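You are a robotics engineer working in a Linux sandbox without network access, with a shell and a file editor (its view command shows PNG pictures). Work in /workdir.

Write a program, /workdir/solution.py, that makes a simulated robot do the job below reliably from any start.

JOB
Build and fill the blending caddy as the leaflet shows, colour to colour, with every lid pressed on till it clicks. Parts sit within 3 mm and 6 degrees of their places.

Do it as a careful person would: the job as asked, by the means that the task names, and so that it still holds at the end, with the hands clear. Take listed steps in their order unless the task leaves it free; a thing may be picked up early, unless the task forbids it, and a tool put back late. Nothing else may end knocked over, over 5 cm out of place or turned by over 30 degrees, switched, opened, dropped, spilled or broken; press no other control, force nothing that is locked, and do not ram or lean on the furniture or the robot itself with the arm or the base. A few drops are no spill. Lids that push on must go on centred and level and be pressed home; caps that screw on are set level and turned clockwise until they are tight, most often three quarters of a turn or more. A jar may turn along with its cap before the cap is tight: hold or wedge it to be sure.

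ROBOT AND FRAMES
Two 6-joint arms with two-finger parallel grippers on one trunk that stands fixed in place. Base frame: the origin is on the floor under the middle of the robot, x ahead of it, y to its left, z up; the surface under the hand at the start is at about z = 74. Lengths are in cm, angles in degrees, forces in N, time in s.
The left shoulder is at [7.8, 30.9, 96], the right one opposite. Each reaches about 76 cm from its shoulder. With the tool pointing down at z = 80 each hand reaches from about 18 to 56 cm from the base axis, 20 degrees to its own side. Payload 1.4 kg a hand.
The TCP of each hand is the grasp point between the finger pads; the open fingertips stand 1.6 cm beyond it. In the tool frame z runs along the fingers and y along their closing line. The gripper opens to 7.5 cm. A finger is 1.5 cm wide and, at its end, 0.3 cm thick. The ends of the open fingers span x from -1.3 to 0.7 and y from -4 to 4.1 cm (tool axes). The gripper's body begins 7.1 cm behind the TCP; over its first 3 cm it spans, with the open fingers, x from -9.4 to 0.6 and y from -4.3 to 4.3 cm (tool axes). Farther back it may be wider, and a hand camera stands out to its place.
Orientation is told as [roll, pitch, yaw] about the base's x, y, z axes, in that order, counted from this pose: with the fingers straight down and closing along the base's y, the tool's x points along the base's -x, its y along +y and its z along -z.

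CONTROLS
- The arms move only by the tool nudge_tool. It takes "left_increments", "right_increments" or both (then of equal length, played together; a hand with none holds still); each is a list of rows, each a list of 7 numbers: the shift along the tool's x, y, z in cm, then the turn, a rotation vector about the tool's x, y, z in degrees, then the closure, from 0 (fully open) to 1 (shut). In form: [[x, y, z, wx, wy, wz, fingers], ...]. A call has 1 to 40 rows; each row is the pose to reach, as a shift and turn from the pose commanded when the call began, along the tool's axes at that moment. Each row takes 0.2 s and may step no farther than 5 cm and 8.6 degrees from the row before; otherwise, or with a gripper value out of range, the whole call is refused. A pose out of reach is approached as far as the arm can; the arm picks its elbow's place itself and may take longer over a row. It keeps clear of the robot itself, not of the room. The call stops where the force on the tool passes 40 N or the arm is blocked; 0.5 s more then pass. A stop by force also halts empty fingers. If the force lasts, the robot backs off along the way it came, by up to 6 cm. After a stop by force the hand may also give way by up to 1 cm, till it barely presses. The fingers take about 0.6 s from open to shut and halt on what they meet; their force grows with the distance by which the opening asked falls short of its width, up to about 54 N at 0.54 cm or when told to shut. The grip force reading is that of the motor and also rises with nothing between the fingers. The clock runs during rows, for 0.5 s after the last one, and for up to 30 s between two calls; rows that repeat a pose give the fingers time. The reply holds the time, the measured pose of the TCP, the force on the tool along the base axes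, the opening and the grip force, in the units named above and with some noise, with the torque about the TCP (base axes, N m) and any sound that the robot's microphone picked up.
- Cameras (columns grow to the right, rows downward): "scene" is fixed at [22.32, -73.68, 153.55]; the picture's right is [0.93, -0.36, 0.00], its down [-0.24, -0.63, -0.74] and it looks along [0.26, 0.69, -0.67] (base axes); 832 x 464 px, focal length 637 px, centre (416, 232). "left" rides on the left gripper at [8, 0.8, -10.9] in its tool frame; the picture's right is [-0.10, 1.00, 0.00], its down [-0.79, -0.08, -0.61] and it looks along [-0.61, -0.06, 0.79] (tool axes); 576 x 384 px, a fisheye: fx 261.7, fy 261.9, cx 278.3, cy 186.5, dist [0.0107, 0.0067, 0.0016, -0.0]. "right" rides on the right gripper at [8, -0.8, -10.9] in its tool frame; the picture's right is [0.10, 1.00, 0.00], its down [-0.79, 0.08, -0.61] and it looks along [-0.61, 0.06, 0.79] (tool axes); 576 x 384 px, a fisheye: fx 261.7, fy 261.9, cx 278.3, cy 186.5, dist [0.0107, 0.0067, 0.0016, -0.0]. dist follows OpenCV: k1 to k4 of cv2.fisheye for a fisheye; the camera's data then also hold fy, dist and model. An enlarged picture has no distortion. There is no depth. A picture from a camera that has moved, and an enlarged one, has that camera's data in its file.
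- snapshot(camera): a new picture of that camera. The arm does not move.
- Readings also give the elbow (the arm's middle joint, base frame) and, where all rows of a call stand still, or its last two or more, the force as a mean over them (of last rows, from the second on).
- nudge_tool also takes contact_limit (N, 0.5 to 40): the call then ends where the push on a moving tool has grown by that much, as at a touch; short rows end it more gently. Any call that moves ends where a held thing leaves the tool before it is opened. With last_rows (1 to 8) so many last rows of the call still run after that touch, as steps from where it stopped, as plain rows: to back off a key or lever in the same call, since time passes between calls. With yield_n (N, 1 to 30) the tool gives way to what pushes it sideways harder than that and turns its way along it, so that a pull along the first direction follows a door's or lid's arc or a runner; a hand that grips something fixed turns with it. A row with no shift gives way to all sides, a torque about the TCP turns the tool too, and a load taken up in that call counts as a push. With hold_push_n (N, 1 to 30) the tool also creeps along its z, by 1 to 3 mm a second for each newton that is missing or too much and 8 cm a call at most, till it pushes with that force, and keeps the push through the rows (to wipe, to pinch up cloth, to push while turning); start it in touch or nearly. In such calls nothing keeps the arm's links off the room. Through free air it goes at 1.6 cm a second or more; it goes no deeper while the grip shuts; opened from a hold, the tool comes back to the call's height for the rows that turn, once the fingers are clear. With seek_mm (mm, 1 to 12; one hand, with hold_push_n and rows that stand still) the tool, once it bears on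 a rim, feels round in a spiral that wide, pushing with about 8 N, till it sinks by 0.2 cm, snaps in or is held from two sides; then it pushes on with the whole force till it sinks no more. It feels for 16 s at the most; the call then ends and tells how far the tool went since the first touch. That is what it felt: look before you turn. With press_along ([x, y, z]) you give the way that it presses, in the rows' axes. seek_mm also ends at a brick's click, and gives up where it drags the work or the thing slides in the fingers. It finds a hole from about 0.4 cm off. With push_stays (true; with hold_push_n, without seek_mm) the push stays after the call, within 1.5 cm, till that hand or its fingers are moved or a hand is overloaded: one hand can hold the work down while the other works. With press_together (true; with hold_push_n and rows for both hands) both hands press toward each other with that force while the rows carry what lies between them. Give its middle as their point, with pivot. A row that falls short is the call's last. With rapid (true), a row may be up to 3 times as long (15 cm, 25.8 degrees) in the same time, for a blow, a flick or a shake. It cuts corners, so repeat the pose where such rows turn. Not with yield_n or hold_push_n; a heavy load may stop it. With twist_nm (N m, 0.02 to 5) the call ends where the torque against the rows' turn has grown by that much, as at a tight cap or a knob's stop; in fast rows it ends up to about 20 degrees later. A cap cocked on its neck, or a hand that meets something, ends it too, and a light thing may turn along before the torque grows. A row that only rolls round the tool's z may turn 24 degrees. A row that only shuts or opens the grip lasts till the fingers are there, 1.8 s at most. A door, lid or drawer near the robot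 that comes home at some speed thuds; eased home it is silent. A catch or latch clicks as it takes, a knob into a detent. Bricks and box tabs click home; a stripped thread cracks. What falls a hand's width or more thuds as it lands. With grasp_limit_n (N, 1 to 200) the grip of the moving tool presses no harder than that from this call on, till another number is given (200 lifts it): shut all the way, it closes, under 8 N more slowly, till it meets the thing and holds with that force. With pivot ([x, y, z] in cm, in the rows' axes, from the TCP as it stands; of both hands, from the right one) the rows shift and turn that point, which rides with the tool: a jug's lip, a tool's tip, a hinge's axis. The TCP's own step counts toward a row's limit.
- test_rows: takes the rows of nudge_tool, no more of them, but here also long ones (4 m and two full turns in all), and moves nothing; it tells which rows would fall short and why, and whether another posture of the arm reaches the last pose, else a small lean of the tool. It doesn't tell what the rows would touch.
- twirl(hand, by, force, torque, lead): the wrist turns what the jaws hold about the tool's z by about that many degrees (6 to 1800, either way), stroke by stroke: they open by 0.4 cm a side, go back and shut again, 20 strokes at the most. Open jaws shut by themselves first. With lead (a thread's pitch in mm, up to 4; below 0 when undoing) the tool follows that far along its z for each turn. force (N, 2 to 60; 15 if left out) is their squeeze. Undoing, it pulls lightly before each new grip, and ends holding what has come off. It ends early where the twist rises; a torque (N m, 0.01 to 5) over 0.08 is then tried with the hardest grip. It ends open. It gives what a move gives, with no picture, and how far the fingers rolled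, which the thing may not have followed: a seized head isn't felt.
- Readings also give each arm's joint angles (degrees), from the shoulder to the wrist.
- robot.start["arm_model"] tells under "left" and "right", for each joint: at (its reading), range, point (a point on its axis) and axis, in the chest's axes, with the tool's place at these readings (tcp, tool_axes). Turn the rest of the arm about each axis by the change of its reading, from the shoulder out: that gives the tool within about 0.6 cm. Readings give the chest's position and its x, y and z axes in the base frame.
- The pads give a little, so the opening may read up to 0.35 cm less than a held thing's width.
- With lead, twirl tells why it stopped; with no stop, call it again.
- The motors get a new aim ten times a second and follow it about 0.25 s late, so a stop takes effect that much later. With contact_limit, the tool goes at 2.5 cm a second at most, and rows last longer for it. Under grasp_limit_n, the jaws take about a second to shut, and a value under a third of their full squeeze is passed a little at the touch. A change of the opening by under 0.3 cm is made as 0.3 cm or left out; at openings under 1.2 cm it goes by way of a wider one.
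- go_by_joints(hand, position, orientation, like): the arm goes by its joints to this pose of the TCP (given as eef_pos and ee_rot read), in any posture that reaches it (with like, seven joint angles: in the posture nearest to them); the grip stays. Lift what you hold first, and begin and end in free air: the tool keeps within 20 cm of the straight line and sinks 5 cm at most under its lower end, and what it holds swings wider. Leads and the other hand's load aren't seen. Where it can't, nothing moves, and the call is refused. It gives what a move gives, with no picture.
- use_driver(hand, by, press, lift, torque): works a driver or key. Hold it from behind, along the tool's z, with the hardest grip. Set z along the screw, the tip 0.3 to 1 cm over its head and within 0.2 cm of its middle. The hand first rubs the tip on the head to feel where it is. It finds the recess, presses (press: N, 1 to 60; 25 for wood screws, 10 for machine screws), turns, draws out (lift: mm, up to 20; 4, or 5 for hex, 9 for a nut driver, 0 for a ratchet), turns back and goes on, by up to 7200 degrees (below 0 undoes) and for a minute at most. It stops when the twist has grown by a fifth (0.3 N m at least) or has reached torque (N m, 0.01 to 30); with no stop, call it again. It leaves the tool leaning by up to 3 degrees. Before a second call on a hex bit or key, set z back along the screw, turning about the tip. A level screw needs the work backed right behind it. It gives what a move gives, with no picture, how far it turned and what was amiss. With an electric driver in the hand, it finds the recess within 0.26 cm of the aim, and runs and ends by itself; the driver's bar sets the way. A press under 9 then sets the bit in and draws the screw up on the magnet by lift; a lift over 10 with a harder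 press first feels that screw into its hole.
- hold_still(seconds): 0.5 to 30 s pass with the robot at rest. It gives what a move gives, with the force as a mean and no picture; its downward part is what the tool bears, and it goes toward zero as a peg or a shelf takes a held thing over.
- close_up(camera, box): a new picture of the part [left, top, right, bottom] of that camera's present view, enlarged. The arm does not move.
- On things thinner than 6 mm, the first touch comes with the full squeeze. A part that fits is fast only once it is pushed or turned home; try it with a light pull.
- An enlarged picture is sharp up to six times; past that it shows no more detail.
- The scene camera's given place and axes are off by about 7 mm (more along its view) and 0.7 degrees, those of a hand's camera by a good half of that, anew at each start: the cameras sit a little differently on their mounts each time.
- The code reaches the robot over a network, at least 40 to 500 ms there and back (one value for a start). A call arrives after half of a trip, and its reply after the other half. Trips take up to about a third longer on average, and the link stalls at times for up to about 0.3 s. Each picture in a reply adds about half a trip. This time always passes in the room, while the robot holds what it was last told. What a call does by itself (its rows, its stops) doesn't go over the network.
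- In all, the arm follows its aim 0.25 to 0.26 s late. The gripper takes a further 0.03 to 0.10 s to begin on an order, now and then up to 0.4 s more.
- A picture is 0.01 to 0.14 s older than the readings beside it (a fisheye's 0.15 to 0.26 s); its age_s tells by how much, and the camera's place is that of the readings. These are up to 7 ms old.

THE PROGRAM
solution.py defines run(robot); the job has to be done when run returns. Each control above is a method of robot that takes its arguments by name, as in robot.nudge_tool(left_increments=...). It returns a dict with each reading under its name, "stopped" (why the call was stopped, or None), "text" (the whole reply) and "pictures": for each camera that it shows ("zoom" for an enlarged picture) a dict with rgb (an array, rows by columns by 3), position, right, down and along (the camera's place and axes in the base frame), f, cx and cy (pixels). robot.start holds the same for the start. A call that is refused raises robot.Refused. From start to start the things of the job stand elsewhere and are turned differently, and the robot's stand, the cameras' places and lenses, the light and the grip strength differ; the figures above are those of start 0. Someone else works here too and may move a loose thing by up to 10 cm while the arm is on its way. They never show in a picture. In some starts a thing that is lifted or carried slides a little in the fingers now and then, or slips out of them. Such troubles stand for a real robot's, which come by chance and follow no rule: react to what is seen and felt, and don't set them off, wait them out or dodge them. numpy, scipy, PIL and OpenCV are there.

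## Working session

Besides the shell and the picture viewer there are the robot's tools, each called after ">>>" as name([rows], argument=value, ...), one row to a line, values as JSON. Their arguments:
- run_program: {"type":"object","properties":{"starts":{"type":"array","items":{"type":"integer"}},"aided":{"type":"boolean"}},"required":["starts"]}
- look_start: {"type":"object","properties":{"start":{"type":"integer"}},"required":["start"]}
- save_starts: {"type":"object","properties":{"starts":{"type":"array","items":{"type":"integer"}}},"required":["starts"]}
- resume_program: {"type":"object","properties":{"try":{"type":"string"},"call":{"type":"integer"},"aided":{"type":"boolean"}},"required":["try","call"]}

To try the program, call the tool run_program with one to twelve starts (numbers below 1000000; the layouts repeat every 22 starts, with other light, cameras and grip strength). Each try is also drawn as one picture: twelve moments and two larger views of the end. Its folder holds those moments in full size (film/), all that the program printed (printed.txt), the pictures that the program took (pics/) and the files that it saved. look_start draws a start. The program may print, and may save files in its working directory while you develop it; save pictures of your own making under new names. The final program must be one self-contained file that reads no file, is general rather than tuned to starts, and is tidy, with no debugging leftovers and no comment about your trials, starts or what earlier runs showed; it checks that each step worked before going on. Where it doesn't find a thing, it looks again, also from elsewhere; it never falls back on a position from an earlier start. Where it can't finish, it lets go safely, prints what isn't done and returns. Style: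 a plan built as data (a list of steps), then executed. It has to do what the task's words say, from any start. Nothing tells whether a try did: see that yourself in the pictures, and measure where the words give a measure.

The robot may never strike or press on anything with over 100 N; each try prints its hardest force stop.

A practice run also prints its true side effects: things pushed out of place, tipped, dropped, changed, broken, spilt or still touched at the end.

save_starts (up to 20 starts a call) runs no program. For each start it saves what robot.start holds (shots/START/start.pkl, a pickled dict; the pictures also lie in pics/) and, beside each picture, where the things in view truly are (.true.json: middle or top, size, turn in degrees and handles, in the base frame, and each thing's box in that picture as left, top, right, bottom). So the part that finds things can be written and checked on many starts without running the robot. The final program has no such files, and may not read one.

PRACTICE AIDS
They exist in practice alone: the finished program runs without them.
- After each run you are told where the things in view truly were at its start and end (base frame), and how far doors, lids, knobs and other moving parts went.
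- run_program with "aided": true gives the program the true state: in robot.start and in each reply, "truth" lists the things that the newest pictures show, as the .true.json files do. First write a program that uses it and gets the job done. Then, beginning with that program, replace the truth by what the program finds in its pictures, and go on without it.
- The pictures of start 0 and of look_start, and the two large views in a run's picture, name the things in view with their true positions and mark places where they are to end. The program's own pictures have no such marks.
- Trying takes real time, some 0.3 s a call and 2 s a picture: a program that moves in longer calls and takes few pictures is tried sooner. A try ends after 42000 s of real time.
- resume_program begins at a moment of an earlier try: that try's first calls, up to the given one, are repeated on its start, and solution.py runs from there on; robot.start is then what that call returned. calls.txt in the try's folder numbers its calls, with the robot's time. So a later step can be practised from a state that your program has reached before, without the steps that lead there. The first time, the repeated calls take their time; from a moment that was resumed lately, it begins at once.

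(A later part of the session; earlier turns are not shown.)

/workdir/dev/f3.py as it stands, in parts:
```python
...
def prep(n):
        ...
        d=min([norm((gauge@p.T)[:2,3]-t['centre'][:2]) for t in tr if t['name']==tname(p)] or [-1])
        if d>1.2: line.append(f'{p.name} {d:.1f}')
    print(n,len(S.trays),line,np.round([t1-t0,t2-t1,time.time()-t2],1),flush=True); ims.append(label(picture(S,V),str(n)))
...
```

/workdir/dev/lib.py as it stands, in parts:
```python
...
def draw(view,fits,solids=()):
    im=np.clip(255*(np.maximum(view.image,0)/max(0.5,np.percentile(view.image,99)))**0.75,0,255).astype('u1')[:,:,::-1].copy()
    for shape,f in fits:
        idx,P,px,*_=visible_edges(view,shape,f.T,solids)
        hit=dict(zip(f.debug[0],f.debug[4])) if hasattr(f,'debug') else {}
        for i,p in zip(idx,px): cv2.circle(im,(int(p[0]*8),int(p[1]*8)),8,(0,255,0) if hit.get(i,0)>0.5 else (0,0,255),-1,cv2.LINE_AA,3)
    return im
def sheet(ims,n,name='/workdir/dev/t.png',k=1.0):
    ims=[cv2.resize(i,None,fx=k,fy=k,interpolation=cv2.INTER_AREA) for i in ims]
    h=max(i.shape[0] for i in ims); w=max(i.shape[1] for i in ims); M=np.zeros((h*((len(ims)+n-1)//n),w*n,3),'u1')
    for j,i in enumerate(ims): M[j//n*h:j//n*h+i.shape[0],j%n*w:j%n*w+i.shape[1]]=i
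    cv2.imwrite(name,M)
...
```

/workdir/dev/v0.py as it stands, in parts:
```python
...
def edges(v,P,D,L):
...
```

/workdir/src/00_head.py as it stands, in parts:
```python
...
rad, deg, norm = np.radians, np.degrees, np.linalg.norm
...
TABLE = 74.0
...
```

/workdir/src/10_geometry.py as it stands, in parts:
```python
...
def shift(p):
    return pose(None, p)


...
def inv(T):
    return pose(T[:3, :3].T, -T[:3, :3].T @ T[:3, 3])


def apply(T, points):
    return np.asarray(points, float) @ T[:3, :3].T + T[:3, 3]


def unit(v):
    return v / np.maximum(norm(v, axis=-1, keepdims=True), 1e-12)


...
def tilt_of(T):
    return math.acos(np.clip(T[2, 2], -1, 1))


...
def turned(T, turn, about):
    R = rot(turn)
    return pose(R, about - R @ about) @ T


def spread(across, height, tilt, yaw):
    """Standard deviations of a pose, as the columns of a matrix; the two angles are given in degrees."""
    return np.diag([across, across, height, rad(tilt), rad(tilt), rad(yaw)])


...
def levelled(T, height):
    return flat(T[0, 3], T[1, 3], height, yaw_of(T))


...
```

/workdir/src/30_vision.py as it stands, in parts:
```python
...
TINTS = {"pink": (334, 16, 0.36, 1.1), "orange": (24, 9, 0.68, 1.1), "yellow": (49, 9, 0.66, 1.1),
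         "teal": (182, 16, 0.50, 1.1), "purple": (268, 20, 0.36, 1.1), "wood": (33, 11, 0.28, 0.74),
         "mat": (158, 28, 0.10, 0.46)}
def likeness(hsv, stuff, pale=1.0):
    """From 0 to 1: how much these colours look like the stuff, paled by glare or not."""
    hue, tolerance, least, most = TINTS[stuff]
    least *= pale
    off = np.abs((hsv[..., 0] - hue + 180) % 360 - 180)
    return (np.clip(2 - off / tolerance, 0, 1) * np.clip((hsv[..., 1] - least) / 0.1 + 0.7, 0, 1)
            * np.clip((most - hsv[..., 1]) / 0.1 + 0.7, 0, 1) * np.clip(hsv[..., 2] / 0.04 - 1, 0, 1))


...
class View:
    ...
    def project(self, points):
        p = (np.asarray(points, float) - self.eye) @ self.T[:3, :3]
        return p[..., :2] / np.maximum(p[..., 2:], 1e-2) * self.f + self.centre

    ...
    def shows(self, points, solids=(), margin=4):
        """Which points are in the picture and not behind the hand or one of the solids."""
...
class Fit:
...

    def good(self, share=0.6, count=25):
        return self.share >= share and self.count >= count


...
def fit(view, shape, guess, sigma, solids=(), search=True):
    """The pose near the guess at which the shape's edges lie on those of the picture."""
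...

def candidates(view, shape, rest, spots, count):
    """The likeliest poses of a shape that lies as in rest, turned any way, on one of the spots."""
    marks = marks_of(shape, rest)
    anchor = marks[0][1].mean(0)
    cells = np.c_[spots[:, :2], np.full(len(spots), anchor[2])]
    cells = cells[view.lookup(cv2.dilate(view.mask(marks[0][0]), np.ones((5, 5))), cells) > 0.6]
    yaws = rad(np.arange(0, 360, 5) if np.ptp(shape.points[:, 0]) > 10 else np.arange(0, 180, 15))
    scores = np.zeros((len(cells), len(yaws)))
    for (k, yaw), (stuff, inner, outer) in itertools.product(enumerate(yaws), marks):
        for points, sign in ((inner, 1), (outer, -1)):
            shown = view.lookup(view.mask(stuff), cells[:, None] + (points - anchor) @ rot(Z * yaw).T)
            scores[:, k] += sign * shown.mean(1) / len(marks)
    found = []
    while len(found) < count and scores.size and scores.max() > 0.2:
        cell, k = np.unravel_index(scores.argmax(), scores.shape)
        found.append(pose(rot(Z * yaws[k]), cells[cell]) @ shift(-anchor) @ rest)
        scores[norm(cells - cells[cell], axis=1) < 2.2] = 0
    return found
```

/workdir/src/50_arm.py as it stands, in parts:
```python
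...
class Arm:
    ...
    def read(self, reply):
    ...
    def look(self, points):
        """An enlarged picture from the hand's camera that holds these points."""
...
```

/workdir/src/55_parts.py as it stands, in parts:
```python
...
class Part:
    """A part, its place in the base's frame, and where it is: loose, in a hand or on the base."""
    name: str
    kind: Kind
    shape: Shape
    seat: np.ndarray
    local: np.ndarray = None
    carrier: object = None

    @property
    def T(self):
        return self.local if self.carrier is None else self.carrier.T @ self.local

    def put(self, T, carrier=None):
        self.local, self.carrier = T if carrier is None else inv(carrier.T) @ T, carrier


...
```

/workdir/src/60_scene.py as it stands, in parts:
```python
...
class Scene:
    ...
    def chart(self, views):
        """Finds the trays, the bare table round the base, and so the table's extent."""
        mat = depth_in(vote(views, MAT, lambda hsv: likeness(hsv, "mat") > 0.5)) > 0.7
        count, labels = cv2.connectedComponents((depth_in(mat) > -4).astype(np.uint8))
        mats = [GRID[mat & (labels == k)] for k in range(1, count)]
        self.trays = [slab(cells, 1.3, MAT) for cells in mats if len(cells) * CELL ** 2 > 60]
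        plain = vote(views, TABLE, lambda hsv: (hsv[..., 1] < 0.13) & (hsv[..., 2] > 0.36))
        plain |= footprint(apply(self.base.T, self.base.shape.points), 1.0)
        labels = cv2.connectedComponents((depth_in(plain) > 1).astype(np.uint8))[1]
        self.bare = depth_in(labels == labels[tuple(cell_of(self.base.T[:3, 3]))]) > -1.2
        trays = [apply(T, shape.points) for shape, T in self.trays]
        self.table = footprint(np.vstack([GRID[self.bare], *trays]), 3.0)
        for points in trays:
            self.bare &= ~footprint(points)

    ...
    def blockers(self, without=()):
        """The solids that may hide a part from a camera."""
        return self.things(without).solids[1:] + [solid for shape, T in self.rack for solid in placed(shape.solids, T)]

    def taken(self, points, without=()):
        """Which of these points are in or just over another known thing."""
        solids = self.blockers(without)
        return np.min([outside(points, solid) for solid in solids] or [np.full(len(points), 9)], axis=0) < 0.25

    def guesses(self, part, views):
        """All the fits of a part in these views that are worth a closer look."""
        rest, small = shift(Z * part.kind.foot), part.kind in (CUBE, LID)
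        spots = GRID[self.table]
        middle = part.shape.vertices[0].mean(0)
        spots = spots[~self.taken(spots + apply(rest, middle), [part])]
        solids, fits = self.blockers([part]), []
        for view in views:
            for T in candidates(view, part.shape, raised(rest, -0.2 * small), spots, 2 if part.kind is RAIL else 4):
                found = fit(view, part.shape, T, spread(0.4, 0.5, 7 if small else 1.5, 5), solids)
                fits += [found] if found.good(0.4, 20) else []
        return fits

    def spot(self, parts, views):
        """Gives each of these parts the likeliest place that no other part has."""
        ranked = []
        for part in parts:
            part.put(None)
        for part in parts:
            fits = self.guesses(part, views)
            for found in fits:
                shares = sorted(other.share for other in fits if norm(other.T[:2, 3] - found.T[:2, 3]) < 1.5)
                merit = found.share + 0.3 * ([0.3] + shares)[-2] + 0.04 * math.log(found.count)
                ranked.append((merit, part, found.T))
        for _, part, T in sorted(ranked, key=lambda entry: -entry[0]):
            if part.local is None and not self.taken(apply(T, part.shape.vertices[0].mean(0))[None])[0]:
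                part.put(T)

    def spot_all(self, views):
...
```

View /workdir/dev/t.png

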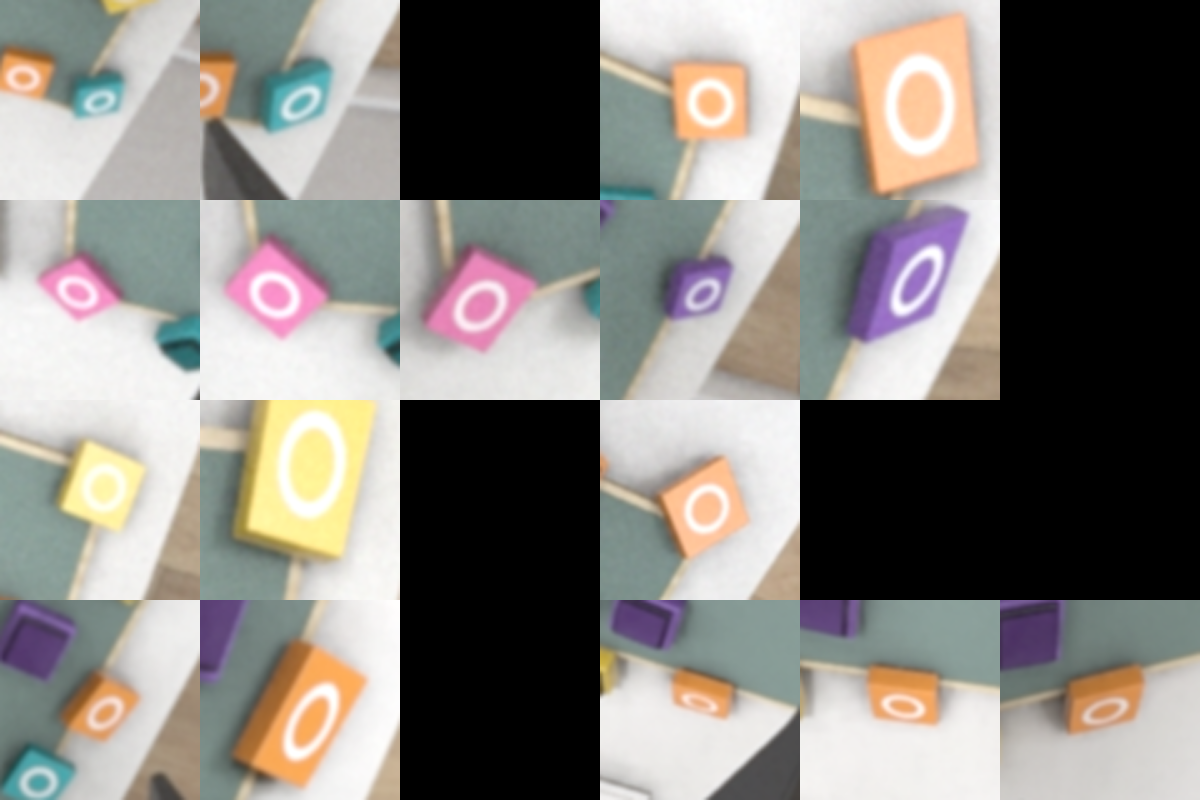

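```bash
cd /workdir; cat > dev/ed.py <<'E'
def sub(f,a,b):
    f=f if '/' in f else __import__('glob').glob(f'/workdir/src/{f}*')[0]
    s=open(f).read(); assert s.count(a)==1,(f,s.count(a),a); open(f,'w').write(s.replace(a,b))
def cut(f,a,b,new):
    f=f if '/' in f else __import__('glob').glob(f'/workdir/src/{f}*')[0]
    s=open(f).read(); assert s.count(a)==1,(f,s.count(a),a); i=s.index(a); j=s.index(b,i+1) if b else len(s); open(f,'w').write(s[:i]+new+s[j:])
E
cd dev; python - <<'E'
from ed import *
sub('30','''    least *= pale
''','''    least = least * np.minimum(pale, np.clip(1.8 - 1.6 * hsv[..., 2], 0.65, 1))
''')
sub('30','def candidates(view, shape, rest, spots, count):','def candidates(view, shape, rest, spots, count, solids=()):')
sub('30','''cells) > 0.6]
''','''cells) > 0.6]
    cells = cells[view.shows(cells, solids)]
''')
cut('60','    def guesses','    def spot(','''    def lying(self, part, T):
        """The ways in which a small part seen at T may lie: flat, or leaning on the edge of a tray."""
        for shape, tray in self.trays:
            local, half = apply(inv(tray), T[:3, 3])[:2], shape.points[:, :2].max(0)
            out = local - np.clip(local, 1 - half, half - 1)
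            if norm(out) < 3.5:
                leaning = turned(levelled(T, TABLE + 0.65), np.cross(Z, unit(tray[:3, :2] @ out)) * rad(20), T[:3, 3])
                return [levelled(T, MAT)] + [leaning] * int(norm(out) > 0) + [levelled(T, TABLE)] * int(norm(out) > 2)
        return [levelled(T, TABLE)]

    def guesses(self, part, views):
        """All the fits of a part in these views that are worth a closer look."""
        rest, small = shift(Z * part.kind.foot), part.kind in (CUBE, LID)
        spots = GRID[self.table]
        spots = spots[~self.taken(spots + apply(rest, part.shape.vertices[0].mean(0)), [part])]
        solids, fits = self.blockers([part]), []
        for view in views:
            for T in candidates(view, part.shape, rest, spots, 2 if part.kind is RAIL else 4, solids):
                for guess in self.lying(part, T) if small else [T]:
                    found = fit(view, part.shape, guess, spread(0.4, 0.4, 4 if small else 1.5, 7), solids)
                    fits += [found] if found.good(0.4, 20) else []
        return fits

''')
sub('60','*trays]), 3.0)','*trays]), 0.0)')
E
cat >> f3.py <<'E'
E
sed -i 's/        if d>1.2: line.append/        if d>1.2 or (p.kind in(CUBE,LID) and not .01<p.T[0,3]<75) or not S.table[tuple(cell_of(p.T[:3,3]))] or (p.kind in(CUBE,LID) and p.T[1,3]<0): line.append/' f3.py
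export OMP_NUM_THREADS=1 OPENBLAS_NUM_THREADS=1; (python f3.py 1 2 3 4 6 7 > a.txt 2>&1 &  python f3.py 8 9 10 11 12 13 > b.txt 2>&1; wait); cat a.txt b.txt
```

```text
1 2 ['teal lid -1.0'] [ 1.7  0.3 13. ]
2 2 ['pink blender 1.5', 'yellow blender 1.5'] [ 1.8  0.3 14.4]
3 2 [] [ 1.6  0.3 14.1]
4 2 [] [ 1.6  0.3 16.4]
6 2 ['pink lid 62.0', 'orange cube 1.5'] [ 1.6  0.3 14.1]
7 2 [] [ 1.5  0.3 15.1]
8 2 [] [ 1.4  0.3 14.4]
9 2 [] [ 1.6  0.3 14.7]
10 2 [] [ 1.4  0.3 13.8]
11 2 [] [ 1.6  0.3 15.2]
12 2 [] [ 1.7  0.3 17.1]
13 2 ['second upright 1.2', 'pink cube 2.1'] [ 1.5  0.3 14.9]
```

```bash
cd /workdir/dev; cat > f5.py <<'E'
from f3 import *
ims=[]
for n,name in ((1,'teal lid'),(6,'pink lid'),(13,'pink cube'),(2,'pink blender')):
    A,V,S,tr,gauge=prep(n); S.chart(V); S.spot_all(V); p=S.parts[name]; R=[]
    for k,v in enumerate(V):
        for f in S.guesses(p,[v]): R.append((f.share,k,f))
    R.sort(key=lambda r:-r[0]); print(n,name,[(round(r[0],2),r[1],int(r[2].count),(gauge@r[2].T)[:3,3].round(1).tolist(),int(deg(tilt_of(r[2].T)))) for r in R[:6]])
    for s,k,f in (R+R[-1:]*6)[:6]:
        v=V[k]; u=v.project(f.T[:3,3]+Z*(5 if 'blender' in name else 0)).astype(int); im=np.pad(draw(v,[(p.shape,f)]),((90,90),(90,90),(0,0)))
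        ims.append(cv2.resize(im[u[1]+45:u[1]+135,u[0]+45:u[0]+135],(225,225),interpolation=cv2.INTER_CUBIC))
sheet(ims,6)
E
python f5.py | sed 's/np.float64//g'
```

```text
1 teal lid [((0.45), 2, 27, [67.1, -22.5, 74.0], 0)]
6 pink lid [((1.0), 3, 46, [60.4, -32.8, 73.6], 1), ((0.8), 0, 152, [53.6, 28.9, 74.8], 0), ((0.79), 2, 151, [54.0, 29.0, 74.7], 1), ((0.76), 1, 145, [53.8, 29.1, 74.9], 1), ((0.76), 4, 145, [53.8, 29.0, 74.8], 0), ((0.63), 7, 120, [53.6, 28.4, 75.1], 1)]
13 pink cube [((0.97), 9, 176, [37.7, 35.8, 74.7], 1), ((0.97), 8, 206, [37.8, 37.2, 74.1], 1), ((0.93), 9, 197, [37.3, 34.2, 75.7], 3), ((0.9), 2, 69, [37.6, 35.3, 74.9], 1), ((0.9), 8, 192, [37.5, 35.4, 75.2], 1), ((0.84), 4, 209, [37.4, 35.3, 74.8], 2)]
2 pink blender [((0.69), 9, 89, [57.2, -27.4, 76.3], 0), ((0.68), 2, 90, [57.8, -27.6, 76.5], 0), ((0.63), 5, 76, [56.7, -27.3, 76.2], 0), ((0.61), 7, 59, [57.6, -27.5, 76.2], 0), ((0.58), 6, 66, [57.1, -27.4, 76.3], 0), ((0.56), 3, 57, [58.6, -28.5, 76.2], 0)]
```

View /workdir/dev/t.png

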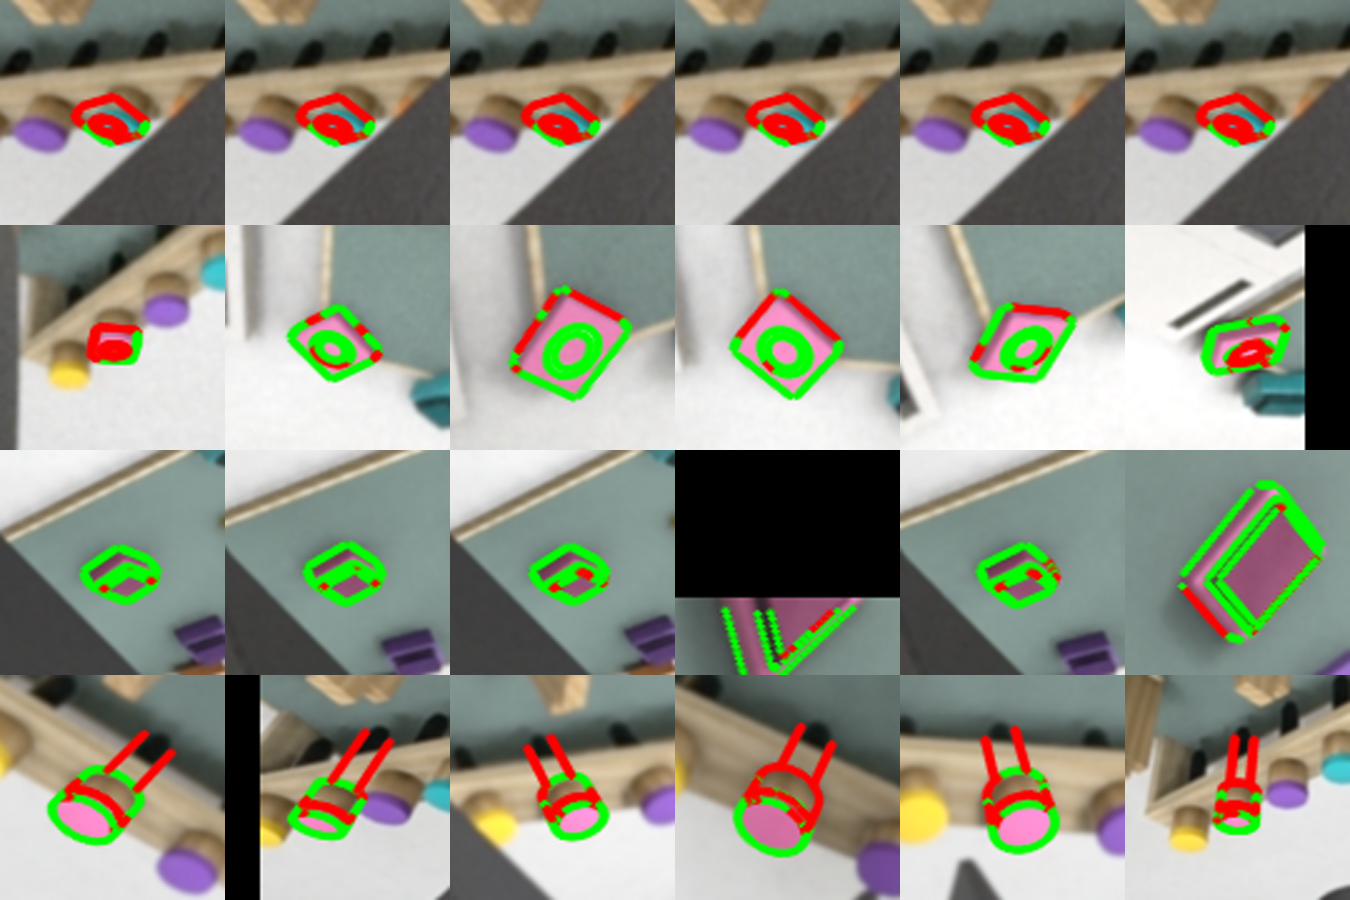

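```bash
cd /workdir/dev; python - <<'E'
from ed import *
sub('30','"teal": (182, 16, 0.50, 1.1)','"teal": (184, 12, 0.40, 1.1)')
sub('30','''    def good(self''','''    @property
    def merit(self):
        """The share, made smaller where it rests on few edges."""
        return self.share * self.count / (self.count + 25 * self.share + 1e-9)

    def good(self''')
sub('60','''fits += [found] if found.good(0.4, 20) else []''','''fits += [(found.merit - 0.005 * norm(view.eye - T[:3, 3]), view, found.T)] * found.good(0.4, 20)''')
sub('60','"""All the fits of a part in these views that are worth a closer look."""','"""The merit, view and pose of each fit of a part that is worth a closer look."""')
cut('60','            for found in fits:','        for _, part, T in','''            for merit, view, T in fits:
                backing = [m for m, other, U in fits if other is not view and norm(U[:2, 3] - T[:2, 3]) < 1.8]
                ranked.append((merit + 0.4 * max(backing + [0.2]), part, T))
''')
sub('60','spread(0.4, 0.4, 4 if small else 1.5, 7)','spread(0.4, 0.3, 5 if small else 1.5, 7)')
E
export OMP_NUM_THREADS=1 OPENBLAS_NUM_THREADS=1; (python f3.py 1 2 3 4 6 7 > a.txt 2>&1 &  python f3.py 8 9 10 11 12 13 > b.txt 2>&1; wait); cat a.txt b.txt
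```

```text
Traceback (most recent call last):
  File "/workdir/dev/f3.py", line 38, in <module>
    t0=time.time(); A,V,S,tr,gauge=prep(n); t1=time.time(); S.chart(V); t2=time.time(); S.spot_all(V); line=[]
                                                                                        ~~~~~~~~~~^^^
  File "/workdir/src/60_scene.py", line 133, in spot_all
    self.spot([self.parts["rail"]] + blenders, views)
    ~~~~~~~~~^^^^^^^^^^^^^^^^^^^^^^^^^^^^^^^^^^^^^^^^
  File "/workdir/src/60_scene.py", line 123, in spot
    fits = self.guesses(part, views)
  File "/workdir/src/60_scene.py", line 114, in guesses
    fits += [(found.merit - 0.005 * norm(view.eye - T[:3, 3]), view, found.T)] * found.good(0.4, 20)
            ~~~~~~~~~~~~~~~~~~~~~~~~~~~~~~~~~~~~~~~~~~~~~~~~~~~~~~~~~~~~~~~~~~~^~~~~~~~~~~~~~~~~~~~~
TypeError: can't multiply sequence by non-int of type 'numpy.bool'
Traceback (most recent call last):
  File "/workdir/dev/f3.py", line 38, in <module>
    t0=time.time(); A,V,S,tr,gauge=prep(n); t1=time.time(); S.chart(V); t2=time.time(); S.spot_all(V); line=[]
                                                                                        ~~~~~~~~~~^^^
  File "/workdir/src/60_scene.py", line 133, in spot_all
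    self.spot([self.parts["rail"]] + blenders, views)
    ~~~~~~~~~^^^^^^^^^^^^^^^^^^^^^^^^^^^^^^^^^^^^^^^^
  File "/workdir/src/60_scene.py", line 123, in spot
    fits = self.guesses(part, views)
  File "/workdir/src/60_scene.py", line 114, in guesses
    fits += [(found.merit - 0.005 * norm(view.eye - T[:3, 3]), view, found.T)] * found.good(0.4, 20)
            ~~~~~~~~~~~~~~~~~~~~~~~~~~~~~~~~~~~~~~~~~~~~~~~~~~~~~~~~~~~~~~~~~~~^~~~~~~~~~~~~~~~~~~~~
TypeError: can't multiply sequence by non-int of type 'numpy.bool'
```

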